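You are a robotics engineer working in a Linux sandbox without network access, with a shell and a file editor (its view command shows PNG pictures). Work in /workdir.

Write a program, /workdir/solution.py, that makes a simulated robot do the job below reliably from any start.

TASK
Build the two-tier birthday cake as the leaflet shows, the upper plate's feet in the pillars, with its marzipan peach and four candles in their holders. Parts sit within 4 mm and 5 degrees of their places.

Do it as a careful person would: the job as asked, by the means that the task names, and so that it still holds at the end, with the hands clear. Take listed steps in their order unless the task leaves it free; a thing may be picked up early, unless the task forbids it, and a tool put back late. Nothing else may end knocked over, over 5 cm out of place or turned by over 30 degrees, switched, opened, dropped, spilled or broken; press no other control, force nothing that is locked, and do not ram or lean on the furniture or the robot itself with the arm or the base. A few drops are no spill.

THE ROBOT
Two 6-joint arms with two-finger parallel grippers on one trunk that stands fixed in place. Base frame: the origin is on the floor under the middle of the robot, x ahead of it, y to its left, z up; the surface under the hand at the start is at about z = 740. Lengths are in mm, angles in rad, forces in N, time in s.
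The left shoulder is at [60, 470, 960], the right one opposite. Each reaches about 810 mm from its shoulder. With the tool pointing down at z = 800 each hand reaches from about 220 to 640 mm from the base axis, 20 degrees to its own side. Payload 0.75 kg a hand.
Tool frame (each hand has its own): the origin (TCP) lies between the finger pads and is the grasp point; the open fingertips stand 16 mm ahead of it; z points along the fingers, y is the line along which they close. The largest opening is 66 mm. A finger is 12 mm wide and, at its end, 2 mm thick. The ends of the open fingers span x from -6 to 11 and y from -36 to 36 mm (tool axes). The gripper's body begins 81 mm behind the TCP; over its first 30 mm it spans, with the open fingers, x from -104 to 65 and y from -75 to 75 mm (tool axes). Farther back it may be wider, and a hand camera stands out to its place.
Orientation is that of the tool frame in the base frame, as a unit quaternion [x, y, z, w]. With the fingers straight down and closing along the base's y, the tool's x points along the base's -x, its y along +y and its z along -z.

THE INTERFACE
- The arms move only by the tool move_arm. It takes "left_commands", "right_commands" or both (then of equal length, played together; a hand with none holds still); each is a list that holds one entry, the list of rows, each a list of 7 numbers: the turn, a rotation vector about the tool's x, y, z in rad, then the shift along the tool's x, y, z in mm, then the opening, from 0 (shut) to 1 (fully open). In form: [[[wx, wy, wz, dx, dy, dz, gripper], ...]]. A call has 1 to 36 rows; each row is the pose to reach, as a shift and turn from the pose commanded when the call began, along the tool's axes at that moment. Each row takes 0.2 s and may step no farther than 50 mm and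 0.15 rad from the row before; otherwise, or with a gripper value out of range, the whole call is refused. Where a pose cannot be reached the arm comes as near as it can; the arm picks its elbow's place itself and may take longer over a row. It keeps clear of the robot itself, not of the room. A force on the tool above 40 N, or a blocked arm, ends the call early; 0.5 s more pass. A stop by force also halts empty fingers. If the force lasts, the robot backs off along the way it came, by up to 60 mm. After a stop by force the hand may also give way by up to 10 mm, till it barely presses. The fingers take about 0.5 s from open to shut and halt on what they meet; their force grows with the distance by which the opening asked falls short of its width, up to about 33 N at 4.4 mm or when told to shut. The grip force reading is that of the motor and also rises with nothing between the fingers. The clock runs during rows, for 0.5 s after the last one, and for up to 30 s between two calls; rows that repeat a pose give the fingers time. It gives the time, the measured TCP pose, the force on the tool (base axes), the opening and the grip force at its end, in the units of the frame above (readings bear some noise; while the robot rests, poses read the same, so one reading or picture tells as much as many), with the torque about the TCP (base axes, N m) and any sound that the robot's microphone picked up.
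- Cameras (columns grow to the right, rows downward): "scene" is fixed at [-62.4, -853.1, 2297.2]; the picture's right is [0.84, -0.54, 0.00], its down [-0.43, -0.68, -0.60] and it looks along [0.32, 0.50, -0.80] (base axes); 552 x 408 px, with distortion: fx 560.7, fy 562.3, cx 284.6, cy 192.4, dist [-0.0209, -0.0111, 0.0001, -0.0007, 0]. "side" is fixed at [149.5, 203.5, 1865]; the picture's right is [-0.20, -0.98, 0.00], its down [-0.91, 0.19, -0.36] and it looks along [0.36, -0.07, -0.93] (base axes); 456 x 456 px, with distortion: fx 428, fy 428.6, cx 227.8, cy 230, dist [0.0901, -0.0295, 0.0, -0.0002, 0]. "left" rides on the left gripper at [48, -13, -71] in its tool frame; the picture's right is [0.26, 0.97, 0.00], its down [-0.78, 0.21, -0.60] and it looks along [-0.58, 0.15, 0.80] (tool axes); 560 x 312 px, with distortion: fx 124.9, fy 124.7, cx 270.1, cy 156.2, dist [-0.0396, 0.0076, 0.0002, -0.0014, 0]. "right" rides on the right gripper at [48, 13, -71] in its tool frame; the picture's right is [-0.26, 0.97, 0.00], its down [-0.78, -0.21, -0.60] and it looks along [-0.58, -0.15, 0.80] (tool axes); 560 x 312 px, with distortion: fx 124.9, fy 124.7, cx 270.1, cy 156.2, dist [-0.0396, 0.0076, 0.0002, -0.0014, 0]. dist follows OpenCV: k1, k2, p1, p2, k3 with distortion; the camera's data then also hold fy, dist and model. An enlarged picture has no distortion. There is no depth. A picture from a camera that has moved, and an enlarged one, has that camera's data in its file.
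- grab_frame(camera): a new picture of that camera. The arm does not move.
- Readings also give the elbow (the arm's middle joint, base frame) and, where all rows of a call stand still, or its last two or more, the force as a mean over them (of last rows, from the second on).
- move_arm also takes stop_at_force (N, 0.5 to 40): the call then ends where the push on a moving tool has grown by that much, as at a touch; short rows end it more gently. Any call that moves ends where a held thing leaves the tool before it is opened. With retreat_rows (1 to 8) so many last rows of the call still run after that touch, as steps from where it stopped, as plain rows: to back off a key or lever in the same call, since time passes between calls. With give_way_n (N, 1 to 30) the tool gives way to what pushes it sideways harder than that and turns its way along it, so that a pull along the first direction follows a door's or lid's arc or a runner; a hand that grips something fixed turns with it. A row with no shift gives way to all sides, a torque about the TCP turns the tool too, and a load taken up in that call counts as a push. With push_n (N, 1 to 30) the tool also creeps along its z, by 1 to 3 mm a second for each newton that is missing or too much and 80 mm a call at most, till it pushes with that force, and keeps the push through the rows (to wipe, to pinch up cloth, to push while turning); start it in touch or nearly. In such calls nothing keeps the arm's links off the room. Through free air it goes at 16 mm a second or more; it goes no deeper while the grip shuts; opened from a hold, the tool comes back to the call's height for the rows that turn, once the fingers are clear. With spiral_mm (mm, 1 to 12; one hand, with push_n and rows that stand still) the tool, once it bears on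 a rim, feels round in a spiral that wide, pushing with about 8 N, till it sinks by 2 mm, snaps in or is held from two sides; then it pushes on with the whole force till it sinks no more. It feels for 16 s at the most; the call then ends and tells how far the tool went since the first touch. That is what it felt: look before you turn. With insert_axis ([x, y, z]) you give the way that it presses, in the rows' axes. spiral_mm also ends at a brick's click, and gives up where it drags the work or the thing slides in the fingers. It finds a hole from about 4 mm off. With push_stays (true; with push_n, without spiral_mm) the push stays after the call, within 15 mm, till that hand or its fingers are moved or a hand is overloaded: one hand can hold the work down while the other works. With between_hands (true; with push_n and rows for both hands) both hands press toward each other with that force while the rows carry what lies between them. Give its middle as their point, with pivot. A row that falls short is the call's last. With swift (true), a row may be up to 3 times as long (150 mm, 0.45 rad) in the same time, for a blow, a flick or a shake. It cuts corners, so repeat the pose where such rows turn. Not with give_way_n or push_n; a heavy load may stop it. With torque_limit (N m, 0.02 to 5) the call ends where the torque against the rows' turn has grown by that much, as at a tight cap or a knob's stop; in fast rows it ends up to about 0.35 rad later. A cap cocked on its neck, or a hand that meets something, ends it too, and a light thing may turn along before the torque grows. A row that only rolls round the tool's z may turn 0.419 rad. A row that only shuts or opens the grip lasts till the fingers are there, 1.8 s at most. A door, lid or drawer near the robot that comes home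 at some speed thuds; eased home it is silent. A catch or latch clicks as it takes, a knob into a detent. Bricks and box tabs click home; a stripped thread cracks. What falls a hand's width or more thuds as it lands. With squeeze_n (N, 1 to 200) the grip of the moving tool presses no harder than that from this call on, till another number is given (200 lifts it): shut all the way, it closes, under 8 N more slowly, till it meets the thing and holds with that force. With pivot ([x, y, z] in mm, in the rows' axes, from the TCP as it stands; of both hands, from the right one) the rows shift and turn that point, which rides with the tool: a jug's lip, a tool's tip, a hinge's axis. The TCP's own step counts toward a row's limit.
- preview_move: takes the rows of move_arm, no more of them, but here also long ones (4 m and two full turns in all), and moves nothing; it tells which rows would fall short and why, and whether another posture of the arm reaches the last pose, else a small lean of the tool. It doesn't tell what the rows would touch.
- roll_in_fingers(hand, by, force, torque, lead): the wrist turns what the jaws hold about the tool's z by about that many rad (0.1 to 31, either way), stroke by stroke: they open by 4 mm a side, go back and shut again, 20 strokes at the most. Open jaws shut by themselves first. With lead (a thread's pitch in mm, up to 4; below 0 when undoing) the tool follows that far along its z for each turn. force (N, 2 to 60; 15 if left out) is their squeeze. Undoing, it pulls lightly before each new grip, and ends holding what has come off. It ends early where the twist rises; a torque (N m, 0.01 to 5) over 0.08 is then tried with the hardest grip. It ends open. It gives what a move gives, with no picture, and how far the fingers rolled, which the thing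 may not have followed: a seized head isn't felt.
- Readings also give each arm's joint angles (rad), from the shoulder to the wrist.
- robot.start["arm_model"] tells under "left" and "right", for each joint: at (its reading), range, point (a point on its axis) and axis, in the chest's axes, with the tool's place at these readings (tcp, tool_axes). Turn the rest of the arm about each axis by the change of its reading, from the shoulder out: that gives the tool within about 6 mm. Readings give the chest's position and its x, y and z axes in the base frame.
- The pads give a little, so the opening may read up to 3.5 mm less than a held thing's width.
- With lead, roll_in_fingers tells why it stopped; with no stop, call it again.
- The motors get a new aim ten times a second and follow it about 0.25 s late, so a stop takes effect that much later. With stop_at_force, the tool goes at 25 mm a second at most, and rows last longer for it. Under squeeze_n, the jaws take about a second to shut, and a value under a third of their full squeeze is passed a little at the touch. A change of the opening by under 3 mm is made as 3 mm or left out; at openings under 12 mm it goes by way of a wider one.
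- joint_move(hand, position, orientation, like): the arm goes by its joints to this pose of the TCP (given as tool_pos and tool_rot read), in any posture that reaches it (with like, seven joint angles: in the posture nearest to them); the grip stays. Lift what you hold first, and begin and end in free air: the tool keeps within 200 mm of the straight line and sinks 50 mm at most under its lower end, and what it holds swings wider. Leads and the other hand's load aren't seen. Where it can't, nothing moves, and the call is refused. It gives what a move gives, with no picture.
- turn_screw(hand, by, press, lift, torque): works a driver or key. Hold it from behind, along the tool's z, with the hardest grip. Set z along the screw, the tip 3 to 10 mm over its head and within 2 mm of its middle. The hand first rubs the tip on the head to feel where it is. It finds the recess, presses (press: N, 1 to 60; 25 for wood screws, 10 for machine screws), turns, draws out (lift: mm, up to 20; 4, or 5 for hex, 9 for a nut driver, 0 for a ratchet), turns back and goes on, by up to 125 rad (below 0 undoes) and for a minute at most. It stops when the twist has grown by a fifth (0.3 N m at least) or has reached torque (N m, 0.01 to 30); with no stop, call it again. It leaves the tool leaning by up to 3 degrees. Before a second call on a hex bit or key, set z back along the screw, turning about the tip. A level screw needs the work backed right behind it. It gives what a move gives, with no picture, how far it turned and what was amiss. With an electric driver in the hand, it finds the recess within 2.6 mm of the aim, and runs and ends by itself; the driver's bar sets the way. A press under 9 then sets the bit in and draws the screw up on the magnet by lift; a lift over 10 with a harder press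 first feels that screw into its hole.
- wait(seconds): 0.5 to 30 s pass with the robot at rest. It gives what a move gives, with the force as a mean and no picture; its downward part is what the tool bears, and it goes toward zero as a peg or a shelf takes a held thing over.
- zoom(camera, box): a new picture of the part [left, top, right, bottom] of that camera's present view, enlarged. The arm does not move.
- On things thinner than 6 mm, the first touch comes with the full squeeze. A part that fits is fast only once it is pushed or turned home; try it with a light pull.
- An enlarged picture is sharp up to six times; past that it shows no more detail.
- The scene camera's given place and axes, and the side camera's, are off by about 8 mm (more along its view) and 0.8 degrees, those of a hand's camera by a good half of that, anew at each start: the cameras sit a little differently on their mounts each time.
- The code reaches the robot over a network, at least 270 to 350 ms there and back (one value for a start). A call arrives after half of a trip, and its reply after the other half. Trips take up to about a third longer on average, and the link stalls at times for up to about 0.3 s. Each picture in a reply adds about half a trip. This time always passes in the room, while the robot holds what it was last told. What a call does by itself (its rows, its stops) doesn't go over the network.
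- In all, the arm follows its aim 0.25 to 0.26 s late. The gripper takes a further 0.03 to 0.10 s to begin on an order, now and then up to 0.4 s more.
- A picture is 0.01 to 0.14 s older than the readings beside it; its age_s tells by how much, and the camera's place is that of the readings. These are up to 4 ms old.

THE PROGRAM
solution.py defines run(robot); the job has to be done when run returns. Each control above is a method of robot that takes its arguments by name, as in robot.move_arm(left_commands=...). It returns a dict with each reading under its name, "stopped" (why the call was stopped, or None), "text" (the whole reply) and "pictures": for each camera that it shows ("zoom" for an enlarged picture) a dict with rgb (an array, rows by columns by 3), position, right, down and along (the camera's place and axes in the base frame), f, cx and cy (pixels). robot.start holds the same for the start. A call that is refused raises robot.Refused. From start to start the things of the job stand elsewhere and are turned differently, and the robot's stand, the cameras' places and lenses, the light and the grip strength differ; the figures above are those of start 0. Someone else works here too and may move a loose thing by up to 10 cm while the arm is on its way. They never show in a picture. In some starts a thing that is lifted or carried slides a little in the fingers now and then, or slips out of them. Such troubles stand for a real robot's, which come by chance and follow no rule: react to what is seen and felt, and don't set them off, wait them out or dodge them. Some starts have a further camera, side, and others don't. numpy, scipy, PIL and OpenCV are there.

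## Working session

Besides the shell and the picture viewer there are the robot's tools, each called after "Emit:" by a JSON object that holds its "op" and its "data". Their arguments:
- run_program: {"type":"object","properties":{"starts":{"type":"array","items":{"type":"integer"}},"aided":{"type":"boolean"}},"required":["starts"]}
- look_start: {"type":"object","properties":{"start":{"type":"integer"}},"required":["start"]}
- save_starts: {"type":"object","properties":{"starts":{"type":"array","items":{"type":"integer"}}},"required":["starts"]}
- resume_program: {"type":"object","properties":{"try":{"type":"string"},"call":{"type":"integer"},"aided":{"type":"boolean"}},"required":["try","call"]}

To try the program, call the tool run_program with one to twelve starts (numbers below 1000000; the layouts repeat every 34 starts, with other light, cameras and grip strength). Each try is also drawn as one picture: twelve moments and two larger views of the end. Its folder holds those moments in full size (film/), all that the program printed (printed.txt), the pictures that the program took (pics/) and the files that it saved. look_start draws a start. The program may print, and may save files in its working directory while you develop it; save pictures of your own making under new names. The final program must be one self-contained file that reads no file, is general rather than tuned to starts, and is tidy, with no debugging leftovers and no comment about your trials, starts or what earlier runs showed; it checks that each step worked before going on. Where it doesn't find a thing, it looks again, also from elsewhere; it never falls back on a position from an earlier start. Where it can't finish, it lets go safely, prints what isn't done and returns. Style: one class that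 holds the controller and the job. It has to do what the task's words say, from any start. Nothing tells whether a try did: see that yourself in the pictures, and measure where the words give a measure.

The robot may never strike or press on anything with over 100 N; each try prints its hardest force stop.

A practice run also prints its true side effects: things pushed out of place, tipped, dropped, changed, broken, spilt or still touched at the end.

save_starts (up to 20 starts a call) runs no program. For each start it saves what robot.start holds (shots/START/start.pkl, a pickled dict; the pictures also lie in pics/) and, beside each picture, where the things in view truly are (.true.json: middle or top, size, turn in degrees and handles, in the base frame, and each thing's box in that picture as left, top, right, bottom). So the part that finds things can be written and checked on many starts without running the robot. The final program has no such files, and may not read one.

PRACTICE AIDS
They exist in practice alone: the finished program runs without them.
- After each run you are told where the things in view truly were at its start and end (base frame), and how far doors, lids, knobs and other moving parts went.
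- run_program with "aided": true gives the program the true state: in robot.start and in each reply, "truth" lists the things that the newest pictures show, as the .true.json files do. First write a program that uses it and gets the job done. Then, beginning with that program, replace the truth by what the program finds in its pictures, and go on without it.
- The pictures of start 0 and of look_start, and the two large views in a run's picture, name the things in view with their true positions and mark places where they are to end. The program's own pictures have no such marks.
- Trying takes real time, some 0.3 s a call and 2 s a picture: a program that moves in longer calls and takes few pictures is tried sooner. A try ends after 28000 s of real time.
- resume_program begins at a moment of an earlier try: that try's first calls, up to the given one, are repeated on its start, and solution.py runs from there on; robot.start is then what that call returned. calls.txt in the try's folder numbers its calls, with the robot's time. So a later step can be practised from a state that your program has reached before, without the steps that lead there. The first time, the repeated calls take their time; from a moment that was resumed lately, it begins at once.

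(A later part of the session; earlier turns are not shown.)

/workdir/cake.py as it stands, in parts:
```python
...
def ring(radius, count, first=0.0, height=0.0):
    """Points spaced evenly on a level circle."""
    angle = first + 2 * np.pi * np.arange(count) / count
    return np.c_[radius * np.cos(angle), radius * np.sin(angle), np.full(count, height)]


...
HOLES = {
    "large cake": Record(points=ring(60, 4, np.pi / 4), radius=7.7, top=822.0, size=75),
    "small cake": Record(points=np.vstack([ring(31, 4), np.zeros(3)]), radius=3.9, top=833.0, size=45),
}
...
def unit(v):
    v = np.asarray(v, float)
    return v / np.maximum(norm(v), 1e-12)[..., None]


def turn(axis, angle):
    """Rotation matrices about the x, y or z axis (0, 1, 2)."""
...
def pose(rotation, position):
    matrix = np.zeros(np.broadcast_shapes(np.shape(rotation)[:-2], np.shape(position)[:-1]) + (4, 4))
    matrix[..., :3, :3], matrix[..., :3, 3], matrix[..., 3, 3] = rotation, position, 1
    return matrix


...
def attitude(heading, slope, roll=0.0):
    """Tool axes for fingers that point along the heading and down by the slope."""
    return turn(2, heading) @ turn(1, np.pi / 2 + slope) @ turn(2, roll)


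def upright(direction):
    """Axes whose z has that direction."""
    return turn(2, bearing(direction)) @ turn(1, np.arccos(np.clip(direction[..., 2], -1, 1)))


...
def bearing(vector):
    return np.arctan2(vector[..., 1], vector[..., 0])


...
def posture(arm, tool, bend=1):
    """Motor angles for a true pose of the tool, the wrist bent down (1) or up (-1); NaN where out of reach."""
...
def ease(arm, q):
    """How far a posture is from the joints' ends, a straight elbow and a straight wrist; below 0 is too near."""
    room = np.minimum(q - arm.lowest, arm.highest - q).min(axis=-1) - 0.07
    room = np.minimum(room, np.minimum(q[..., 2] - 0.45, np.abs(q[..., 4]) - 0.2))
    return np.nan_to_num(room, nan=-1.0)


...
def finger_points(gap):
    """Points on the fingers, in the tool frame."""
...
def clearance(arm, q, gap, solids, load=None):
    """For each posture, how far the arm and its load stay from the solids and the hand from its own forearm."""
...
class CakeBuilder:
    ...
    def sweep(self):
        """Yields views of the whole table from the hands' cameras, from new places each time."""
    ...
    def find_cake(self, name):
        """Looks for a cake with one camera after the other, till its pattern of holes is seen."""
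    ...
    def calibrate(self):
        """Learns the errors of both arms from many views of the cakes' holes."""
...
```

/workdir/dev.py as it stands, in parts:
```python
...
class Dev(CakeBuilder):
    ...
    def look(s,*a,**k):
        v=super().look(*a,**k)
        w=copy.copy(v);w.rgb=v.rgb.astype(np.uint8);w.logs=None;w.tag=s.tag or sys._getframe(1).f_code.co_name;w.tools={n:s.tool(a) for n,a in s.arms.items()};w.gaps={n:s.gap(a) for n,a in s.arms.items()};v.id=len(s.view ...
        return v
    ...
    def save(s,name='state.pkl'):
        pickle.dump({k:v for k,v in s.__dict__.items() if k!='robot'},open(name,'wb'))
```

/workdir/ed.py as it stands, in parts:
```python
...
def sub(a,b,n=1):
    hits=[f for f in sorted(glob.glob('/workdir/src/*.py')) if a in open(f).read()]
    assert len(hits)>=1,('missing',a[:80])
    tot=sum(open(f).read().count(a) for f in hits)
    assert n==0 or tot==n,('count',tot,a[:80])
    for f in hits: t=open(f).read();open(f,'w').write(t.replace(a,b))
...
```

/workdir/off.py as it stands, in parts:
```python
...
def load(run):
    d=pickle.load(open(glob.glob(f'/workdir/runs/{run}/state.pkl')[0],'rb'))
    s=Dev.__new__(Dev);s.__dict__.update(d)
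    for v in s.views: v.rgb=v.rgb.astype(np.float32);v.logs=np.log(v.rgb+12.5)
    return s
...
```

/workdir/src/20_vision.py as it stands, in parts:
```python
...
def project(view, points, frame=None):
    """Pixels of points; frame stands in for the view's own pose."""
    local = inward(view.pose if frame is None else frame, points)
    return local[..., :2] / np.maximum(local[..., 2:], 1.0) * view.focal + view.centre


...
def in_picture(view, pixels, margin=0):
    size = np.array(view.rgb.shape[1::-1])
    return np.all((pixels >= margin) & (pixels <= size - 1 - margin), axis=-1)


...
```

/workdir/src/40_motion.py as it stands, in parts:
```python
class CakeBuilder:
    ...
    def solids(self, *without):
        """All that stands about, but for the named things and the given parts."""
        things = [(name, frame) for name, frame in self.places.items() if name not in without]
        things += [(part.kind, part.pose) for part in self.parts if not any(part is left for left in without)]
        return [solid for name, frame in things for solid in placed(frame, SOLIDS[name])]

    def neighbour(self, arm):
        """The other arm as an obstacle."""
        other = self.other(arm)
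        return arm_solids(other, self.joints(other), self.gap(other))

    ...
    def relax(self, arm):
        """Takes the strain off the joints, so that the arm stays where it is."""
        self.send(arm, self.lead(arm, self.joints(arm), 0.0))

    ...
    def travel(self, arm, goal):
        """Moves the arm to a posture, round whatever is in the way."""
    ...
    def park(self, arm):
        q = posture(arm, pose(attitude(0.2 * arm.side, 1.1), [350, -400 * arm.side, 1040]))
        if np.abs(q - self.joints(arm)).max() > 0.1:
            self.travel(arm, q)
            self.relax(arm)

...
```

```bash
cd /workdir && cat src/40_motion.py src/50_survey.py
```

```text
class CakeBuilder:
    """Controls the robot and builds the cake. A step that goes wrong raises RuntimeError and is tried anew."""

    def __init__(self, robot):
        self.robot = robot
        self.reading = robot.start
        self.random = np.random.default_rng(0)
        self.lenses = {name: as_view(name, picture, stated_pose(picture))
                       for name, picture in robot.start["pictures"].items()}
        self.arms = {name: self.new_arm(name, side) for name, side in (("left", -1), ("right", 1))}
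        self.places = {name: pose(np.eye(3), TABLE * UP) for name in ("table", "stand", "unknown")}
        self.parts = []

    def new_arm(self, name, side):
        model = self.robot.start["arm_model"][name]
        lowest, highest = np.array(model["range"])[JOINTS].T
        return Record(name=name, side=side, lowest=lowest, highest=highest,
                      shoulder=np.add(model["point"][1], np.round(self.reading["chest position"])),
                      mount=np.linalg.inv(self.read_pose(name)) @ self.lenses[name].pose,
                      errors=np.zeros(len(ARM_SPREAD)), bias=np.zeros(6), friction=FRICTION.copy(),
                      command=None, opening=WIDEST, load=None)

    # ------------------------------------------------------------ readings

    def read_pose(self, name):
        return pose(Rotation.from_quat(self.reading[name + "_tool_rot"]).as_matrix(), self.reading[name + "_tool_pos"])

    def joints(self, arm, picture=None):
        """Motor angles, from the coarse joint readings together with the read poses of tool and camera."""
        q = np.array(self.reading[arm.name + "_joint angles"])[JOINTS]
        frames = links(arm, q + np.vstack([np.zeros(6), 1e-4 * np.eye(6)]))[2]
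        weight = np.r_[[4.0] * 3, [900.0] * 3]
        slope = np.array([difference(frame, frames[0]) * weight / 1e-4 for frame in frames[1:]]).T
        poses = [self.read_pose(arm.name)]
        if picture is not None:
            poses.append(stated_pose(picture) @ np.linalg.inv(arm.mount))
        miss = sum(difference(frame, frames[0]) for frame in poses) * weight
        return q + np.linalg.solve(len(poses) * slope.T @ slope + np.eye(6) / 0.0006 ** 2, slope.T @ miss)

    def tool(self, arm):
        return tool_pose(arm, self.joints(arm))

    def gap(self, arm):
        return self.reading[arm.name + "_finger_gap"]

    def other(self, arm):
        return self.arms["left" if arm.name == "right" else "right"]

    def nearest_arm(self, point):
        return min(self.arms.values(), key=lambda arm: norm(point - arm.shoulder))

    def solids(self, *without):
        """All that stands about, but for the named things and the given parts."""
        things = [(name, frame) for name, frame in self.places.items() if name not in without]
        things += [(part.kind, part.pose) for part in self.parts if not any(part is left for left in without)]
        return [solid for name, frame in things for solid in placed(frame, SOLIDS[name])]

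    def neighbour(self, arm):
        """The other arm as an obstacle."""
        other = self.other(arm)
        return arm_solids(other, self.joints(other), self.gap(other))

    # ------------------------------------------------------------ motion

    def lead(self, arm, q, way):
        """The command that brings the joints to q against their friction and weight."""
        return q + droop(arm, q) + arm.bias + way * arm.friction

    def send(self, arm, command):
        frame = links(arm, command)[2]
        try:
            self.reading = self.robot.joint_move(hand=arm.name, position=frame[:3, 3].tolist(),
                                                 orientation=Rotation.from_matrix(frame[:3, :3]).as_quat().tolist(),
                                                 like=np.insert(command, 2, 0.0).tolist())
        except self.robot.Refused as refusal:
            raise RuntimeError(f"the {arm.name} arm would not move: {refusal}") from refusal
        arm.command = command

    def step(self, arm, q, learn=True):
        """A short, exact move. Takes up the joints' slack first, and learns from where they come to rest."""
        start = self.joints(arm)
        way = np.clip((q - start) / SCATTER, -1, 1)
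        taut = self.lead(arm, start, 0.7 * way)
        if np.max((taut - arm.command) * way) > 0.008:
            self.send(arm, taut)
        self.send(arm, self.lead(arm, q, way))
        if learn and not self.reading["stopped"]:
            miss = np.clip(q - self.joints(arm), -0.012, 0.012)
            arm.bias += 0.4 * miss
            arm.friction = np.clip(arm.friction + 0.1 * miss * way, 0.6 * FRICTION, 1.5 * FRICTION)

    def relax(self, arm):
        """Takes the strain off the joints, so that the arm stays where it is."""
        self.send(arm, self.lead(arm, self.joints(arm), 0.0))

    def glide(self, arm, goal, stride=15.0, within=np.inf, learn=True):
        """Moves the tool in a straight line, and again where it ends farther off than allowed."""
        start = self.tool(arm)
        change = difference(goal, start)
        count = max(int(max(norm(change[:3]) / stride, norm(change[3:]) / 0.15) + 0.8), 1)
        path = posture(arm, np.array([nudged(start, change * (k + 1) / count) for k in range(count)]),
                       np.sign(arm.command[4]))
        if ease(arm, path).min() < -0.1 or np.abs(np.diff(np.vstack([self.joints(arm), path]), axis=0)).max() > 0.8:
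            raise RuntimeError(f"the {arm.name} arm cannot follow the line")
        for q in path:
            self.step(arm, q, learn)
            self.check_move(arm)
        for _ in range(3):
            if norm((goal - self.tool(arm))[:3, 3] * [1, 1, 0.7]) > within:
                self.step(arm, path[-1], learn)

    def check_move(self, arm):
        if self.reading["stopped"] and "left the tool" not in self.reading["stopped"]:
            raise RuntimeError(self.reading["stopped"])
        if arm.load and not self.holds(arm):
            raise RuntimeError(f"the {arm.load.kind} slipped out of the {arm.name} hand")

    def holds(self, arm):
        if arm.opening > 0:
            return self.reading[arm.name + "_grip_force"] > 0.6
        return self.gap(arm) > max(arm.load.width - 9, 1.0)

    def travel(self, arm, goal):
        """Moves the arm to a posture, round whatever is in the way."""
        solids, gap = self.solids() + self.neighbour(arm), self.gap(arm)
        load = arm.load and np.c_[outward(arm.load.pose, beads(arm.load.kind)[:, :3]), beads(arm.load.kind)[:, 3]]
        path = route(arm, self.joints(arm), goal, lambda q: clearance(arm, q, gap, solids, load), self.random)
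        if path is None:
            raise RuntimeError(f"the {arm.name} arm has no free way")
        for start, end in zip(path, path[1:]):
            for q in np.linspace(start, end, int(norm((end - start) * LEVERS) / 300) + 2)[1:]:
                self.send(arm, self.lead(arm, q, np.clip((q - self.joints(arm)) / SCATTER, -1, 1)))
                self.check_move(arm)

    def park(self, arm):
        q = posture(arm, pose(attitude(0.2 * arm.side, 1.1), [350, -400 * arm.side, 1040]))
        if np.abs(q - self.joints(arm)).max() > 0.1:
            self.travel(arm, q)
            self.relax(arm)

    def grip(self, arm, opening, force=200):
        """Moves the fingers while the arm stands still."""
        arm.opening = opening
        rows = [[0, 0, 0, 0, 0, 0, opening / WIDEST]] * 3
        self.reading = self.robot.move_arm(**{arm.name + "_commands": [rows]}, squeeze_n=force)
        if self.reading["stopped"]:
            self.send(arm, arm.command)

    # ------------------------------------------------------------ cameras

    def camera_pose(self, camera, q=None, errors=None):
        if camera not in self.arms:
            return self.lenses[camera].pose
        arm = self.arms[camera]
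        errors = arm.errors if errors is None else errors
        return tool_pose(arm, self.joints(arm) if q is None else q, errors) @ nudged(arm.mount, errors[13:])

    def look(self, camera, point, margin):
        """A new view, enlarged to a margin round the point as far as the camera sees it."""
        lens, frame = self.lenses[camera], self.camera_pose(camera)
        pixels = project(lens, point + margin * ring(1.0, 8)[:, :2] @ across(unit(point - frame[:3, 3])), frame)
        size = np.array(lens.rgb.shape[1::-1])
        span = size * np.clip((np.ptp(pixels, axis=0) / size).max(), 1 / 6, 0.9)
        corner = np.clip((pixels.min(axis=0) + pixels.max(axis=0) - span) / 2, 0, size - span)
        picture = self.robot.zoom(camera=camera, box=np.r_[corner, corner + span].tolist())["pictures"]["zoom"]
        q = self.joints(self.arms[camera], picture) if camera in self.arms else None
        view = as_view(camera, picture, self.camera_pose(camera, q))
        view.joints = q
        return view

    def vantage(self, arm, point, size, distances, slopes, cost=None, others=None):
        """Takes the hand's camera to a place from which a thing of that size is in plain view. The cost of a place
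        may depend on the posture, the line of sight and its length; others stands in for the other arm."""
        count, draw = 12000, self.random.uniform
        lines = attitude(bearing(point - arm.shoulder) + draw(-2.2, 2.2, count), draw(*slopes, count))[..., 2]
        aims = unit(np.c_[draw(-0.55, 0.05, count), draw(-0.7, 0.7, count) - 0.15 * arm.side, np.ones(count)])
        lengths = draw(*distances, count)
        axes = upright(lines) @ turn(2, draw(-np.pi, np.pi, count)) @ np.swapaxes(upright(aims), 1, 2)
        eye, lens = arm.mount[:3, 3] + arm.errors[13:16], self.lenses[arm.name]
        q = posture(arm, pose(axes, point - lengths[:, None] * lines - axes @ eye), self.random.choice([-1, 1], count))
        beside = np.arccos((aims @ unit(finger_points(self.gap(arm)) - eye).T).max(axis=1))
        rims = eye + aims[:, None] + (size / lengths)[:, None, None] * ring(1.0, 8)
        good = ((ease(arm, q) > 0.03) & (beside > np.maximum(size / lengths, 0.15))
                & in_picture(lens, project(lens, rims, arm.mount), 8).all(axis=1))
        q, lines, lengths = q[good], lines[good], lengths[good]
        costs = norm((q - self.joints(arm)) * LEVERS) / 1000 + (cost(q, lines, lengths) if cost else 0)
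        solids = self.solids() + (self.neighbour(arm) if others is None else others)
        beams = point - (lengths[:, None] * np.linspace(0.1, 0.8, 20))[..., None] * lines[:, None]
        costs += 2 * np.any([distance_from(solid, beams).min(axis=1) < 3
                             for solid in solids if distance_from(solid, point) > 3], axis=0)
        for batch in np.array_split(q[np.argsort(costs)], 12):
            free = batch[clearance(arm, batch, self.gap(arm), solids) > AMPLE - 5]
            if len(free):
                self.travel(arm, free[0])
                self.relax(arm)
                return
        raise RuntimeError(f"the {arm.name} camera finds no place to look from")

    # ------------------------------------------------------------ finding things

    def sweep(self):
        """Yields views of the whole table from the hands' cameras, from new places each time."""
        for arm in self.arms.values():
            self.park(self.other(arm))
            for x, y in ((380, 400), (620, 400), (620, 130), (380, 130)):
                point = np.array([x, -arm.side * y, TABLE])
                self.vantage(arm, point, 100, (300, 400), (0.95, 1.5))
                yield self.look(arm.name, point, 190)

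    def spot(self, name, views, top):
        """Where on the table the outline of a thing agrees best with the views, and how well."""
        headings = [0.0] if name in HOLES else np.radians(np.arange(-90, 90, 12.0))
        x, y, heading = grid(np.arange(280, 860, 14.0), np.arange(-550, 620, 14.0), headings)
        frames = pose(turn(2, heading), np.c_[x, y, np.full(len(x), top)])
        for solid in self.solids("table", "unknown", name):
            frames = frames[distance_from(solid, frames[:, :3, 3] * [1, 1, 0] + (TABLE + 46) * UP) > 10]
        shares = np.zeros(len(frames))
        for view in views:
            seen = in_picture(view, project(view, frames[:, :3, 3]))
            if seen.any():
                shares[seen] = np.maximum(shares[seen], agreement(OUTLINES[name][::2], view, frames[seen], 12.0))
        frame, shares = fit_outline(OUTLINES[name], views, frames[np.argsort(-shares)[:30]], [10, 10, 0, 0, 0, 0.1],
                                    finest=2.0)
        return frame, shares.max()

    def find_cake(self, name):
        """Looks for a cake with one camera after the other, till its pattern of holes is seen."""
        fixed = (self.look(camera, np.array([530.0, 200.0, TABLE]), 450)
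                 for camera in self.lenses if camera not in self.arms)
        for view in itertools.chain(fixed, self.sweep(), self.sweep()):
            guess = self.spot(name, [view], HOLES[name].top)[0]
            seen = sight(self.look(view.camera, guess[:3, 3], HOLES[name].size + 25), name, guess, slack=0.12)
            if seen:
                self.places[name] = seen.pose
                return
        raise RuntimeError(f"the {name} is nowhere to be seen")

    def calibrate(self):
        """Learns the errors of both arms from many views of the cakes' holes."""
        sightings = []
        for arm in self.arms.values():
            self.park(self.other(arm))
            names = ["large cake"] * 11
            if arm is self.nearest_arm(self.places["small cake"][:3, 3]):
                names += ["small cake"] * 4
            used = [self.joints(arm)]

            def sameness(q, lines, lengths):
                return -norm((q[:, None] - used) * [3, 3, 2, 0.7, 1, 0.5]).min(axis=1).clip(0, 1.5)

            for name in names:
                known = sum(seen.view.camera == arm.name and seen.name == name for seen in sightings)
                guess, size = self.places[name], HOLES[name].size
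                self.vantage(arm, guess[:3, 3], size, (170 if known else 260, 340), (0.6, 1.5), sameness)
                used.append(self.joints(arm))
                view = self.look(arm.name, guess[:3, 3], size + (10 if known > 2 else 30 if known else 70))
                seen = sight(view, name, guess, slack=0.08 if known > 2 else 0.22)
                if seen:
                    sightings.append(seen)
                    if known < 3:
                        self.adjust(sightings)
            if sum(seen.view.camera == arm.name for seen in sightings) < 7:
                raise RuntimeError(f"the {arm.name} camera saw the cakes too seldom")
        if self.adjust(sightings) > 1.5:
            raise RuntimeError("the views of the cakes do not agree")

    def adjust(self, sightings):
        """Fits the errors of the arms and the places of the cakes to sightings of holes. Returns the misfit."""
        arms, names = list(self.arms.values()), sorted({seen.name for seen in sightings})
        spreads = [ARM_SPREAD] * 2 + [np.array([100.0, 100.0, 1.0])] * len(names)
        cuts, spread = np.cumsum([len(part) for part in spreads])[:-1], np.concatenate(spreads)

        def unpack(x):
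            values = np.split(x * spread, cuts)
            return values[:2], {name: nudged(self.places[name], np.r_[value[:2], 0, 0, 0, value[2]])
                                for name, value in zip(names, values[2:])}

        def misfit(x):
            values, places = unpack(x)
            misses = [x]
            for arm, errors in zip(arms, values):
                own = [seen for seen in sightings if seen.view.camera == arm.name]
                frames = self.camera_pose(arm.name, np.reshape([seen.view.joints for seen in own], (-1, 6)), errors)
                for seen, frame in zip(own, frames):
                    holes = outward(places[seen.name], HOLES[seen.name].points[seen.index])
                    miss = (project(seen.view, holes, frame) - seen.pixels).ravel()
                    miss /= 0.3 + 0.15 * scale_at(seen.view, seen.pose[:3, 3])
                    misses.append(miss / (1 + np.mean(miss ** 2) / 4) ** 0.25)
            return np.concatenate(misses)

        first = np.concatenate([arm.errors for arm in arms] + [np.zeros(3 * len(names))])
        result = least_squares(misfit, first / spread, method="lm", ftol=1e-5)
        values, places = unpack(result.x)
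        self.places.update(places)
        for arm, errors in zip(arms, values):
            arm.errors = errors
        return np.sqrt(np.mean(result.fun[len(spread):] ** 2))
```

```bash
cd /workdir && cat dev.py off.py sim.py show.py ed.py build.py solution.py truth.py; cat summ.txt | head -60
```

```text
import sys,pickle,time,traceback,copy
from cake import *
import cake
np.set_printoptions(precision=2,suppress=True,linewidth=200)
R=np.radians
class Dev(CakeBuilder):
    def __init__(s,robot,run=None):
        s.t0=time.time()
        if run:
            s.__dict__.update(pickle.load(open(f'/workdir/runs/{run}','rb')));s.robot=robot;s.views=[];s.reading=robot.start;return
        s.views=[];s.tag='';s.log=[]
        super().__init__(robot)
        s.L,s.R=s.arms['left'],s.arms['right']
    def look(s,*a,**k):
        v=super().look(*a,**k)
        w=copy.copy(v);w.rgb=v.rgb.astype(np.uint8);w.logs=None;w.tag=s.tag or sys._getframe(1).f_code.co_name;w.tools={n:s.tool(a) for n,a in s.arms.items()};w.gaps={n:s.gap(a) for n,a in s.arms.items()};v.id=len(s.views);s.views.append(w)
        return v
    def adjust(s,S):
        r=super().adjust(S);print('adjust',len(S),round(r,2),end='; ');return r
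    def save(s,name='state.pkl'):
        pickle.dump({k:v for k,v in s.__dict__.items() if k!='robot'},open(name,'wb'))
from dev import *
from mont import mont
import glob
def load(run):
    d=pickle.load(open(glob.glob(f'/workdir/runs/{run}/state.pkl')[0],'rb'))
    s=Dev.__new__(Dev);s.__dict__.update(d)
    for v in s.views: v.rgb=v.rgb.astype(np.float32);v.logs=np.log(v.rgb+12.5)
    return s
def planeview(v,O,U,V,ur,vr,k,step,gamma=1):
    a,b=np.meshgrid(np.arange(*ur,1/k),np.arange(*vr,1/k))
    uv=project(v,O+a[...,None]*U+b[...,None]*V).astype(np.float32)
    im=cv2.remap((255*(v.rgb[:,:,::-1]/255)**gamma).astype(np.uint8),uv[...,0],uv[...,1],cv2.INTER_CUBIC)
    for x in range(int(np.ceil(ur[0]/step))*step,ur[1],step): c=int(round((x-ur[0])*k));im[::5,c]=(0,255,255);cv2.putText(im,str(x),(c,im.shape[0]-3),0,.35,(0,255,255))
    for y in range(int(np.ceil(vr[0]/step))*step,vr[1],step): r=int(round((y-vr[0])*k));im[r,::5]=(0,255,255);cv2.putText(im,str(y),(0,r),0,.35,(0,255,255))
    return im

def draw(v,shape,F,im=None,col=(255,0,255)):
    im=v.rgb[:,:,::-1].astype(np.uint8).copy() if im is None else im
    got=[];old=cv2.remap
    def spy(a,m,*r,**k): got.append(m);return old(a,m,*r,**k)
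    cv2.remap=spy;agreement(shape,v,F[None],0);cv2.remap=old
    for p in got[0][0]:
        if np.abs(p).max()<2000: cv2.circle(im,tuple(int(x) for x in (p*16).round()),16,col,-1,cv2.LINE_AA,4)
    return im
from off import *
from truth import truth
def world(k):
    T=truth(k);P={'table':pose(np.eye(3),[0,0,740]),'stand':pose(np.eye(3),[0,0,740])}
    g=lambda n:[t for t in T if t['name']==n]
    for n,z in (('large cake',822),('small cake',833),('pillar block',780),('candle block',766)):
        if g(n): t=g(n)[0];P[n]=pose(turn(2,R(t['yaw'])),[*t['centre'][:2],z])
    if 'pillar block' not in P: P['pillar block']=pose(turn(2,R(g('cake pillar')[0]['yaw'])),[*np.mean([t['centre'][:2] for t in g('cake pillar')],0),780])
    if 'candle block' not in P:
        C=g('birthday candle');A=turn(2,R(C[0]['yaw']));P['candle block']=pose(A,np.r_[np.mean([t['centre'][:2] for t in C],0),766]+A@[20.5,-25,0])
    P['room']=pose(np.eye(3),P['large cake'][:3,3])
    return P,T
from off import *
s=load(sys.argv[1] if 'start' in sys.argv[1] else sys.argv[1]+'_*');tags=sys.argv[4:]
V=[(i,v) for i,v in enumerate(s.views) if (v.tag in tags or str(i) in tags or (not tags and v.tag!='cal'))]
mont([v.rgb[:,:,::-1].astype(np.uint8).copy() for i,v in V],int(sys.argv[2]),h=int(sys.argv[3]),labels=[f'{i} {v.tag} {v.camera}' for i,v in V])
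import glob
def sub(a,b,n=1):
    hits=[f for f in sorted(glob.glob('/workdir/src/*.py')) if a in open(f).read()]
    assert len(hits)>=1,('missing',a[:80])
    tot=sum(open(f).read().count(a) for f in hits)
    assert n==0 or tot==n,('count',tot,a[:80])
    for f in hits: t=open(f).read();open(f,'w').write(t.replace(a,b))
def between(a,z,b):
    f=[f for f in sorted(glob.glob('/workdir/src/*.py')) if a in open(f).read()];assert len(f)==1,(a,f)
    t=open(f[0]).read();i=t.index(a);j=t.index(z,i+len(a)) if z else len(t);open(f[0],'w').write(t[:i]+b+t[j:])
import glob,sys
t=''.join(open(f).read() for f in sorted(glob.glob('/workdir/src/*.py')))
open('/workdir/cake.py','w').write(t)
compile(t,'cake.py','exec')
import sys,os; sys.path.insert(0,'/workdir')
from dev import *
def run(robot):
    s=Dev(robot)
    try:
        for a in s.arms.values(): s.relax(a)
        for a in s.arms.values(): s.park(a)
        for n in HOLES: s.find_cake(n);print(n,s.places[n][:3,3],len(s.views))
        s.calibrate();print({n:s.places[n][:3,3] for n in HOLES},time.time()-s.t0,time.process_time())
        V=list(s.sweep())
        s.tag='leaf';P=s.places['large cake'][:3,3]+[210,-290,50]
        for y in (-100,-400):
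            s.travel(s.R,posture(s.R,pose(attitude(0,.3,np.pi*.9),[450,y,1050])));s.look('right',P,330)
    finally: s.save()
import json,glob,numpy as np
def truth(s):
    th={}
    for f in glob.glob(f'/workdir/shots/{s%34}/pics/*.true.json'):
        for t in json.load(open(f))['things']: th[(t['name'],tuple(t['centre']))]=t
    return list(th.values())
== 0 True [ -62.4 -853.1 2297.2] 560.7 (408, 552, 3) [ 149.5  203.5 1865. ] 124.9 (312, 560, 3) [314.8, 162.9, 1092.7] [340.5, -95.3, 981.8] [0.2, -0.2, 960.1] [60.0, 470.0, 0.0]
    birthday candle [6.0, 6.0, 60.0] 523,-86,776 y-85 t0
    cake pillar [21.0, 21.0, 114.0] 474,350,803 y-91 t0 | 473,300,803 y-91 t0 | 524,349,803 y-91 t0 | 523,299,803 y-91 t0
    candle block [230.0, 90.0, 26.0] 506,-175,753 y-85 t0
    candle holder [15.0, 15.0, 31.0] 516,-359,748 y93 t90 | 598,-310,748 y-40 t90 | 440,-15,748 y86 t90 | 658,-225,748 y80 t90
    large cake [230.0, 230.0, 82.0] 579,80,781 y-90 t0
    marzipan peach [26.0, 26.0, 42.0] 377,-230,749 y159 t71
    pillar block [100.0, 100.0, 40.0] 499,324,760 y-91 t0
    small cake [146.0, 146.0, 57.0] 703,450,804 y-64 t0
== 1 True [ 665.4 -537.7 1599. ] 397.7 (408, 552, 3) [ 220.4  311.5 1811.5] 124.9 (312, 560, 3) [339.9, 98.4, 981.7] [373.4, -188.2, 1026.2] [0.1, -0.1, 959.9] [60.0, 470.0, 0.0]
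    birthday candle [6.0, 6.0, 60.0] 509,-163,776 y-90 t0 | 509,-208,776 y-90 t0 | 509,-253,776 y-90 t0 | 509,-298,776 y-90 t0
    cake pillar [21.0, 21.0, 114.0] 415,265,803 y-91 t0 | 415,215,803 y-91 t0 | 465,264,803 y-91 t0 | 465,214,803 y-91 t0
    candle holder [15.0, 15.0, 31.0] 556,-305,748 y139 t90 | 396,-166,748 y23 t90 | 536,-131,748 y68 t90 | 550,-177,748 y1 t90
    large cake [230.0, 230.0, 82.0] 529,30,781 y-90 t0
    marzipan peach [26.0, 26.0, 42.0] 418,-196,755 y-115 t111
    pillar block [100.0, 100.0, 40.0] 440,239,760 y-91 t0
    small cake [146.0, 146.0, 57.0] 473,388,804 y-83 t0
== 2 True [   95.6 -1519.   1758.4] 560.7 (408, 552, 3) [ 7.0080e+02 -2.0000e-01  1.8898e+03] 124.9 (312, 560, 3) [336.6, 108.9, 982.1] [372.6, -189.8, 983.0] [0.0, -0.1, 960.1] [60.0, 470.0, 0.0]
    birthday candle [6.0, 6.0, 60.0] 383,-165,776 y-77 t0 | 394,-209,776 y-77 t0 | 404,-253,776 y-77 t0 | 414,-297,776 y-77 t0
    cake pillar [21.0, 21.0, 114.0] 388,261,803 y-101 t0 | 378,212,803 y-101 t0 | 437,252,803 y-101 t0 | 427,203,803 y-101 t0
    candle block [230.0, 90.0, 26.0] 379,-256,753 y-77 t0
    candle holder [15.0, 15.0, 31.0] 346,-391,748 y-38 t90 | 584,-203,748 y17 t90 | 559,-368,748 y78 t90 | 515,-431,748 y157 t90
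    marzipan peach [26.0, 26.0, 42.0] 482,-502,749 y24 t71
    pillar block [100.0, 100.0, 40.0] 407,232,760 y-101 t0
    small cake [146.0, 146.0, 57.0] 485,409,804 y-117 t0
== 3 True [ -430.3 -1107.7  1857.6] 560.7 (408, 552, 3) [ 195.4  142.8 1824.5] 124.9 (312, 560, 3) [320.8, 150.8, 1049.2] [358.3, -216.1, 1044.7] [-0.2, -0.0, 959.9] [60.0, 470.0, 0.0]
    birthday candle [6.0, 6.0, 60.0] 509,-207,776 y-90 t0 | 509,-252,776 y-90 t0 | 509,-297,776 y-90 t0
    cake pillar [21.0, 21.0, 114.0] 460,267,803 y-96 t0 | 455,218,803 y-96 t0 | 510,262,803 y-96 t0 | 504,212,803 y-96 t0
    candle block [230.0, 90.0, 26.0] 484,-250,753 y-90 t0
    candle holder [15.0, 15.0, 31.0] 546,-238,747 y81 t90 | 605,-262,748 y-36 t90 | 393,-233,748 y175 t90 | 418,-156,747 y-169 t90
    large cake [230.0, 230.0, 82.0] 529,30,781 y-90 t0
    marzipan peach [26.0, 26.0, 42.0] 417,-236,749 y-163 t71
    pillar block [100.0, 100.0, 40.0] 482,240,760 y-96 t0
    small cake [146.0, 146.0, 57.0] 665,276,804 y-70 t0
== 4 True [-158.6 -863.7 1670.6] 560.7 (408, 552, 3) [ 707.2   29.4 1832.5] 124.9 (312, 560, 3) [323.5, 145.1, 1038.8] [388.4, -155.4, 982.6] [0.0, 0.0, 960.0] [60.0, 470.0, 0.0]
    birthday candle [6.0, 6.0, 60.0] 456,-90,776 y-75 t0 | 468,-134,776 y-75 t0 | 480,-177,776 y-75 t0 | 491,-221,776 y-75 t0
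    cake pillar [21.0, 21.0, 114.0] 430,341,803 y-124 t0 | 402,299,803 y-124 t0 | 471,313,803 y-124 t0 | 443,271,803 y-124 t0
    candle block [230.0, 90.0, 26.0] 455,-181,753 y-75 t0
    candle holder [15.0, 15.0, 31.0] 533,-289,748 y-74 t90 | 424,-282,748 y-177 t90 | 569,-339,748 y-137 t90 | 398,-329,748 y-15 t90
    large cake [230.0, 230.0, 82.0] 529,80,781 y-90 t0
    marzipan peach [26.0, 26.0, 42.0] 536,-387,749 y-35 t71
    small cake [146.0, 146.0, 57.0] 662,294,804 y-87 t0
== 5 True [   5.5 -673.  1931.8] 560.7 (408, 552, 3) [ 461.4   86.  1927.6] 124.9 (312, 560, 3) [296.4, 193.9, 1099.3] [342.4, -89.9, 1038.3] [0.2, -0.2, 960.1] [60.0, 470.0, 0.0]
    birthday candle [6.0, 6.0, 60.0] 526,-7,776 y-69 t0 | 542,-49,776 y-69 t0 | 557,-91,776 y-69 t0 | 573,-133,776 y-69 t0
    cake pillar [21.0, 21.0, 114.0] 505,402,803 y-105 t0 | 492,353,803 y-105 t0 | 554,389,803 y-105 t0 | 541,341,803 y-105 t0
    candle block [230.0, 90.0, 26.0] 533,-97,753 y-69 t0
    candle holder [15.0, 15.0, 31.0] 421,-250,748 y-75 t90 | 372,204,748 y39 t90 | 367,-118,748 y66 t90 | 442,15,755 y-134 t180
    large cake [230.0, 230.0, 82.0] 529,180,781 y-90 t0
    marzipan peach [26.0, 26.0, 42.0] 367,152,749 y12 t71
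    small cake [146.0, 146.0, 57.0] 491,524,804 y-92 t0
== 6 True [ 715.2 -786.  1470.4] 428.9 (408, 552, 3) [  83.5 -697.3 1470.5] 124.9 (312, 560, 3) [340.3, 97.0, 982.0] [330.3, -128.4, 1047.2] [-0.1, 0.0, 959.9] [60.0, 470.0, 0.0]
    birthday candle [6.0, 6.0, 60.0] 590,-139,776 y-94 t0 | 587,-184,776 y-94 t0 | 584,-229,776 y-94 t0 | 582,-274,776 y-94 t0
    cake pillar [21.0, 21.0, 114.0] 462,284,803 y-111 t0 | 444,237,803 y-111 t0 | 509,266,803 y-111 t0 | 491,220,803 y-111 t0
    candle holder [15.0, 15.0, 31.0] 490,-173,747 y15 t90 | 542,-416,748 y127 t90 | 638,-321,748 y166 t90 | 435,-336,748 y173 t90
    large cake [230.0, 230.0, 82.0] 579,30,781 y-90 t0
    marzipan peach [26.0, 26.0, 42.0] 497,-58,754 y-67 t94
    pillar block [100.0, 100.0, 40.0] 476,252,760 y-111 t0
    small cake [146.0, 146.0, 57.0] 705,378,804 y-67 t0
== 7 True [ 109.  -729.8 1408.9] 502.4 (408, 552, 3) [ 267.  -130.1 1871.3] 124.9 (312, 560, 3) [314.2, 163.7, 1046.2] [310.7, -171.2, 1101.3] [0.0, 0.1, 960.2] [60.0, 470.0, 0.0]
    birthday candle [6.0, 6.0, 60.0] 625,-156,776 y-106 t0 | 612,-199,776 y-106 t0 | 599,-242,776 y-106 t0 | 587,-286,776 y-106 t0
```

```bash
cd /workdir && cat mont.py; tail -5 runs/029_start18/printed.txt; cat > t1.py <<'E'
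from off import *
for run in ('029_start18','029_start7'):
  s=load(run);print({k:v[:3,3] for k,v in s.places.items()},[ (v.camera,v.tag) for v in s.views][-3:])
  arm=s.L;point=s.places['large cake'][:3,3];size=75;distances=(170,340);slopes=(.6,1.5)
  print(arm.errors)
  count, draw = 12000, s.random.uniform
  lines = attitude(bearing(point - arm.shoulder) + draw(-2.2, 2.2, count), draw(*slopes, count))[..., 2]
  aims = unit(np.c_[draw(-0.55, 0.05, count), draw(-0.7, 0.7, count) - 0.15 * arm.side, np.ones(count)])
  lengths = draw(*distances, count)
  axes = upright(lines) @ turn(2, draw(-np.pi, np.pi, count)) @ np.swapaxes(upright(aims), 1, 2)
  eye, lens = arm.mount[:3, 3] + arm.errors[13:16], s.lenses[arm.name]
  q = posture(arm, pose(axes, point - lengths[:, None] * lines - axes @ eye), s.random.choice([-1, 1], count))
  beside = np.arccos((aims @ unit(finger_points(s.gap(arm)) - eye).T).max(axis=1))
  rims = eye + aims[:, None] + (size / lengths)[:, None, None] * ring(1.0, 8)
  a,b,c=(ease(arm, q) > 0.03),(beside > np.maximum(size / lengths, 0.15)),in_picture(lens, project(lens, rims, arm.mount), 8).all(axis=1)
  print(a.sum(),b.sum(),c.sum(),(a&b&c).sum(), s.gap(arm))
  q=q[a&b&c];print(np.sort(clearance(arm,q,66,s.solids()+s.neighbour(arm)))[-20:])
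E
python3 t1.py
```

```text
import sys,cv2,numpy as np
def mont(ims,cols,out='v.png',h=None,labels=None):
    ims=[cv2.imread(i) if isinstance(i,str) else i for i in ims]
    if h: ims=[cv2.resize(i,(int(i.shape[1]*h/i.shape[0]),h),interpolation=cv2.INTER_AREA if h<i.shape[0] else cv2.INTER_CUBIC) for i in ims]
    H=max(i.shape[0] for i in ims);W=max(i.shape[1] for i in ims)
    rows=(len(ims)+cols-1)//cols
    M=np.zeros((rows*H,cols*W,3),np.uint8)
    for k,i in enumerate(ims):
        M[k//cols*H:k//cols*H+i.shape[0],k%cols*W:k%cols*W+i.shape[1]]=i
        if labels: cv2.putText(M,labels[k],(k%cols*W+3,k//cols*H+14),0,0.5,(0,255,255),1)
    cv2.imwrite(out,M)
if __name__=='__main__':
    fs=sys.argv[3:]
    mont(fs,int(sys.argv[1]),h=int(sys.argv[2]) or None,labels=[f.split('/')[-1][:-4] for f in fs])
    self.vantage(arm, guess[:3, 3], size, (170 if known else 260, 340), (0.6, 1.5), sameness)
    ~~~~~~~~~~~~^^^^^^^^^^^^^^^^^^^^^^^^^^^^^^^^^^^^^^^^^^^^^^^^^^^^^^^^^^^^^^^^^^^^^^^^^^^^^
  File "/workdir/cake.py", line 826, in vantage
    raise RuntimeError(f"the {arm.name} camera finds no place to look from")
RuntimeError: the left camera finds no place to look from
{'table': array([  0.,   0., 740.]), 'stand': array([  0.,   0., 740.]), 'unknown': array([  0.,   0., 740.]), 'large cake': array([568.77,  25.71, 822.  ]), 'small cake': array([701.36, 358.37, 833.  ])} [('scene', 'find_cake'), ('left', 'calibrate'), ('left', 'calibrate')]
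[-0.    0.    0.    0.03 -0.04 -0.05  0.   -0.    0.01 -0.   -0.79  0.    0.   -0.6   5.48  0.28  0.    0.    0.  ]
3129 4273 235 0 66.0
[]
{'table': array([  0.,   0., 740.]), 'stand': array([  0.,   0., 740.]), 'unknown': array([  0.,   0., 740.]), 'large cake': array([590.5 ,  32.61, 822.  ]), 'small cake': array([628.02, 404.56, 833.  ])} [('left', 'calibrate'), ('left', 'calibrate'), ('left', 'calibrate')]
[ 0.   -0.    0.   -0.02 -0.04  0.03  0.    0.   -0.02 -0.01 -0.91  0.   -0.   -2.64  3.03 -1.48  0.01 -0.   -0.  ]
2768 3461 0 0 66.1
[]
```

View /workdir/start0/pics/000_side.png

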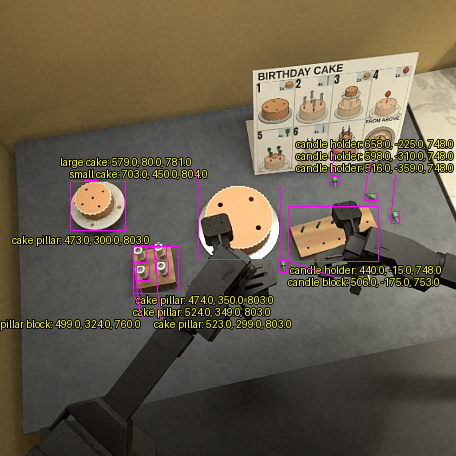

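View /workdir/start0/pics/000_right.png

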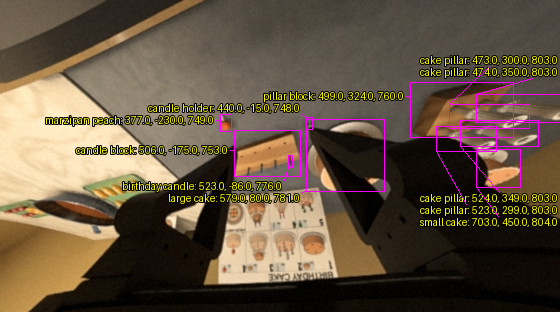

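```bash
cd /workdir && python3 - <<'E'
from ed import *
sub("rims = eye + aims[:, None] + (size / lengths)[:, None, None] * ring(1.0, 8)","rims = eye + (aims * lengths[:, None])[:, None] + ring(size, 8)")
E
python3 build.py; cat > solution.py <<'E'
import sys,os; sys.path.insert(0,'/workdir')
from dev import *
def run(robot):
    s=Dev(robot)
    try:
        for a in s.arms.values(): s.relax(a)
        for a in s.arms.values(): s.park(a)
        for n in HOLES: s.find_cake(n);print(n,s.places[n][:3,3],len(s.views))
        s.calibrate();print({n:s.places[n][:3,3] for n in HOLES},time.time()-s.t0,time.process_time())
        V=list(s.sweep())
        s.tag='leaf';P=s.places['large cake'][:3,3]+[210,-290,50]
        for y in (-100,-400):
            s.travel(s.R,posture(s.R,pose(attitude(0,.3,np.pi*.9),[450,y,1050])));s.look('right',P,330)
    except Exception: print(traceback.format_exc()[-600:])
    finally: s.save()
E
```

```text
(no output)
```

Emit:
{"op": "run_program", "data": {"starts": [10,18,7]}}

```text
start 10: the program ran to its end; ended at 203 s after 161 calls; force stops 0; side effects: none; picture: runs/030_start10/film.png
truly, at the start (base frame, mm): cake pillar middle [363.0, 294.0, 803.0], turned -92.0 degrees; cake pillar middle [362.0, 244.0, 803.0], turned -92.0 degrees; cake pillar middle [413.0, 292.0, 803.0], turned -92.0 degrees; cake pillar middle [412.0, 242.0, 803.0], turned -92.0 degrees; small cake middle [515.0, 447.0, 804.0], turned -58.0 degrees; candle holder middle [576.0, -192.0, 748.0], turned -8.0 degrees; birthday candle middle [475.0, -122.0, 776.0], turned -85.0 degrees; candle holder middle [369.0, -63.0, 748.0], turned 54.0 degrees; birthday candle middle [479.0, -167.0, 776.0], turned -85.0 degrees; candle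 holder middle [624.0, -59.0, 748.0], turned -95.0 degrees; birthday candle middle [482.0, -212.0, 776.0], turned -85.0 degrees; candle holder middle [365.0, 60.0, 748.0], turned 160.0 degrees; birthday candle middle [486.0, -257.0, 776.0], turned -85.0 degrees; marzipan peach middle [655.0, -159.0, 761.0], turned 167.0 degrees; pillar block middle [388.0, 268.0, 760.0], turned -92.0 degrees; peach wedge middle [473.0, -705.0, 751.0], turned 0.0 degrees
truly, at the end (base frame, mm): cake pillar middle [363.0, 294.0, 803.0], turned -92.0 degrees; cake pillar middle [362.0, 244.0, 803.0], turned -92.0 degrees; cake pillar middle [413.0, 292.0, 803.0], turned -92.0 degrees; cake pillar middle [412.0, 242.0, 803.0], turned -92.0 degrees; small cake middle [515.0, 447.0, 804.0], turned -58.0 degrees; candle holder middle [576.0, -192.0, 748.0], turned -8.0 degrees; candle holder middle [369.0, -63.0, 748.0], turned 54.0 degrees; birthday candle middle [479.0, -167.0, 776.0], turned -85.0 degrees; candle holder middle [624.0, -59.0, 748.0], turned -95.0 degrees; birthday candle middle [482.0, -212.0, 776.0], turned -85.0 degrees; candle holder middle [365.0, 60.0, 748.0], turned 160.0 degrees; birthday candle middle [486.0, -257.0, 776.0], turned -85.0 degrees; marzipan peach middle [654.0, -160.0, 761.0], turned 166.0 degrees; pillar block middle [388.0, 268.0, 760.0], turned -92.0 degrees; wooden riser middle [515.0, 447.0, 762.0], turned -58.0 degrees; candle block middle [457.0, -211.0, 753.0], turned -85.0 degrees
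large cake [544.27  96.43 822.  ] 2
small cake [531.96 465.08 833.  ] 4
adjust 1 0.07; adjust 2 0.18; adjust 3 0.26; adjust 12 0.52; adjust 13 0.53; adjust 14 0.51; adjust 16 0.51; adjust 17 0.49; adjust 18 0.49; adjust 25 0.5; {'large cake': array([529.05,  81.22, 822.  ]), 'small cake': array([513.85, 448.13, 833.  ])} 191.60982370376587 6.076985763

start 18: the program ran to its end; ended at 201 s after 162 calls; force stops 0; side effects: none; picture: runs/030_start18/film.png
truly, at the start (base frame, mm): cake pillar middle [476.0, 265.0, 803.0], turned -79.0 degrees; cake pillar middle [485.0, 216.0, 803.0], turned -79.0 degrees; cake pillar middle [525.0, 275.0, 803.0], turned -79.0 degrees; cake pillar middle [534.0, 225.0, 803.0], turned -79.0 degrees; small cake middle [714.0, 342.0, 804.0], turned -71.0 degrees; candle holder middle [471.0, -218.0, 748.0], turned -23.0 degrees; birthday candle middle [553.0, -184.0, 776.0], turned -95.0 degrees; candle holder middle [676.0, -147.0, 748.0], turned 176.0 degrees; birthday candle middle [549.0, -229.0, 776.0], turned -95.0 degrees; candle holder middle [409.0, -179.0, 748.0], turned -90.0 degrees; birthday candle middle [546.0, -274.0, 776.0], turned -95.0 degrees; candle holder middle [421.0, -120.0, 748.0], turned 31.0 degrees; birthday candle middle [542.0, -319.0, 776.0], turned -95.0 degrees; marzipan peach middle [714.0, -227.0, 753.0], turned -118.0 degrees; candle block middle [521.0, -269.0, 753.0], turned -95.0 degrees; pillar block middle [505.0, 245.0, 760.0], turned -79.0 degrees
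truly, at the end (base frame, mm): cake pillar middle [476.0, 265.0, 803.0], turned -79.0 degrees; cake pillar middle [485.0, 216.0, 803.0], turned -79.0 degrees; cake pillar middle [525.0, 275.0, 803.0], turned -79.0 degrees; cake pillar middle [534.0, 225.0, 803.0], turned -79.0 degrees; small cake middle [714.0, 342.0, 804.0], turned -71.0 degrees; candle holder middle [471.0, -218.0, 748.0], turned -23.0 degrees; birthday candle middle [553.0, -184.0, 776.0], turned -95.0 degrees; candle holder middle [676.0, -147.0, 748.0], turned 176.0 degrees; birthday candle middle [549.0, -229.0, 776.0], turned -95.0 degrees; candle holder middle [409.0, -179.0, 748.0], turned -90.0 degrees; birthday candle middle [546.0, -274.0, 776.0], turned -95.0 degrees; candle holder middle [421.0, -120.0, 748.0], turned 31.0 degrees; birthday candle middle [542.0, -319.0, 776.0], turned -95.0 degrees; marzipan peach middle [714.0, -227.0, 753.0], turned -118.0 degrees; candle block middle [521.0, -269.0, 753.0], turned -95.0 degrees; pillar block middle [505.0, 245.0, 760.0], turned -79.0 degrees
large cake [570.25  43.09 822.  ] 2
small cake [701.31 358.41 833.  ] 4
adjust 1 0.25; adjust 2 0.18; adjust 3 0.26; adjust 11 1.17; adjust 12 1.13; adjust 13 1.13; adjust 15 1.05; adjust 16 1.02; adjust 17 1.0; adjust 25 0.93; {'large cake': array([583.71,  25.44, 822.  ]), 'small cake': array([720.36, 336.96, 833.  ])} 121.31303429603577 6.555762863

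start 7: the program ran to its end; ended at 190 s after 166 calls; force stops 0; side effects: none; picture: runs/030_start7/film.png
truly, at the start (base frame, mm): cake pillar middle [520.0, 250.0, 803.0], turned -88.0 degrees; cake pillar middle [521.0, 200.0, 803.0], turned -88.0 degrees; cake pillar middle [570.0, 252.0, 803.0], turned -88.0 degrees; cake pillar middle [571.0, 202.0, 803.0], turned -88.0 degrees; small cake middle [629.0, 400.0, 804.0], turned -128.0 degrees; candle holder middle [434.0, -16.0, 748.0], turned 12.0 degrees; birthday candle middle [625.0, -156.0, 776.0], turned -106.0 degrees; candle holder middle [404.0, -103.0, 748.0], turned -66.0 degrees; birthday candle middle [612.0, -199.0, 776.0], turned -106.0 degrees; candle holder middle [559.0, -119.0, 763.0], turned -50.0 degrees; birthday candle middle [599.0, -242.0, 776.0], turned -106.0 degrees; candle holder middle [575.0, -428.0, 748.0], turned 132.0 degrees; birthday candle middle [587.0, -286.0, 776.0], turned -106.0 degrees; marzipan peach middle [468.0, -389.0, 749.0], turned 12.0 degrees; pillar block middle [546.0, 226.0, 760.0], turned -88.0 degrees; large cake middle [579.0, 30.0, 781.0], turned -90.0 degrees
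truly, at the end (base frame, mm): cake pillar middle [520.0, 250.0, 803.0], turned -88.0 degrees; cake pillar middle [521.0, 200.0, 803.0], turned -88.0 degrees; cake pillar middle [570.0, 252.0, 803.0], turned -88.0 degrees; cake pillar middle [571.0, 202.0, 803.0], turned -88.0 degrees; small cake middle [629.0, 400.0, 804.0], turned -128.0 degrees; candle holder middle [434.0, -16.0, 748.0], turned 12.0 degrees; birthday candle middle [625.0, -156.0, 776.0], turned -106.0 degrees; candle holder middle [404.0, -103.0, 748.0], turned -66.0 degrees; candle holder middle [559.0, -119.0, 763.0], turned -50.0 degrees; birthday candle middle [599.0, -242.0, 776.0], turned -106.0 degrees; candle holder middle [575.0, -428.0, 748.0], turned 132.0 degrees; birthday candle middle [587.0, -286.0, 776.0], turned -106.0 degrees; marzipan peach middle [468.0, -389.0, 749.0], turned 12.0 degrees; candle block middle [576.0, -233.0, 753.0], turned -106.0 degrees; pillar block middle [546.0, 226.0, 760.0], turned -88.0 degrees; wooden riser middle [629.0, 400.0, 762.0], turned -128.0 degrees
large cake [574.25  34.41 822.  ] 4
small cake [627.95 404.47 833.  ] 8
adjust 1 0.12; adjust 2 0.16; adjust 3 0.16; adjust 12 0.43; adjust 13 0.43; adjust 14 0.45; adjust 16 0.54; adjust 17 0.52; adjust 18 0.51; adjust 26 0.48; {'large cake': array([584.13,  29.57, 822.  ]), 'small cake': array([634.28, 400.  , 833.  ])} 118.79624819755554 6.311465188
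```

```bash
cd /workdir && python3 show.py 030_start18 3 280 sweep leaf '<genexpr>'
```

```text
(no output)
```

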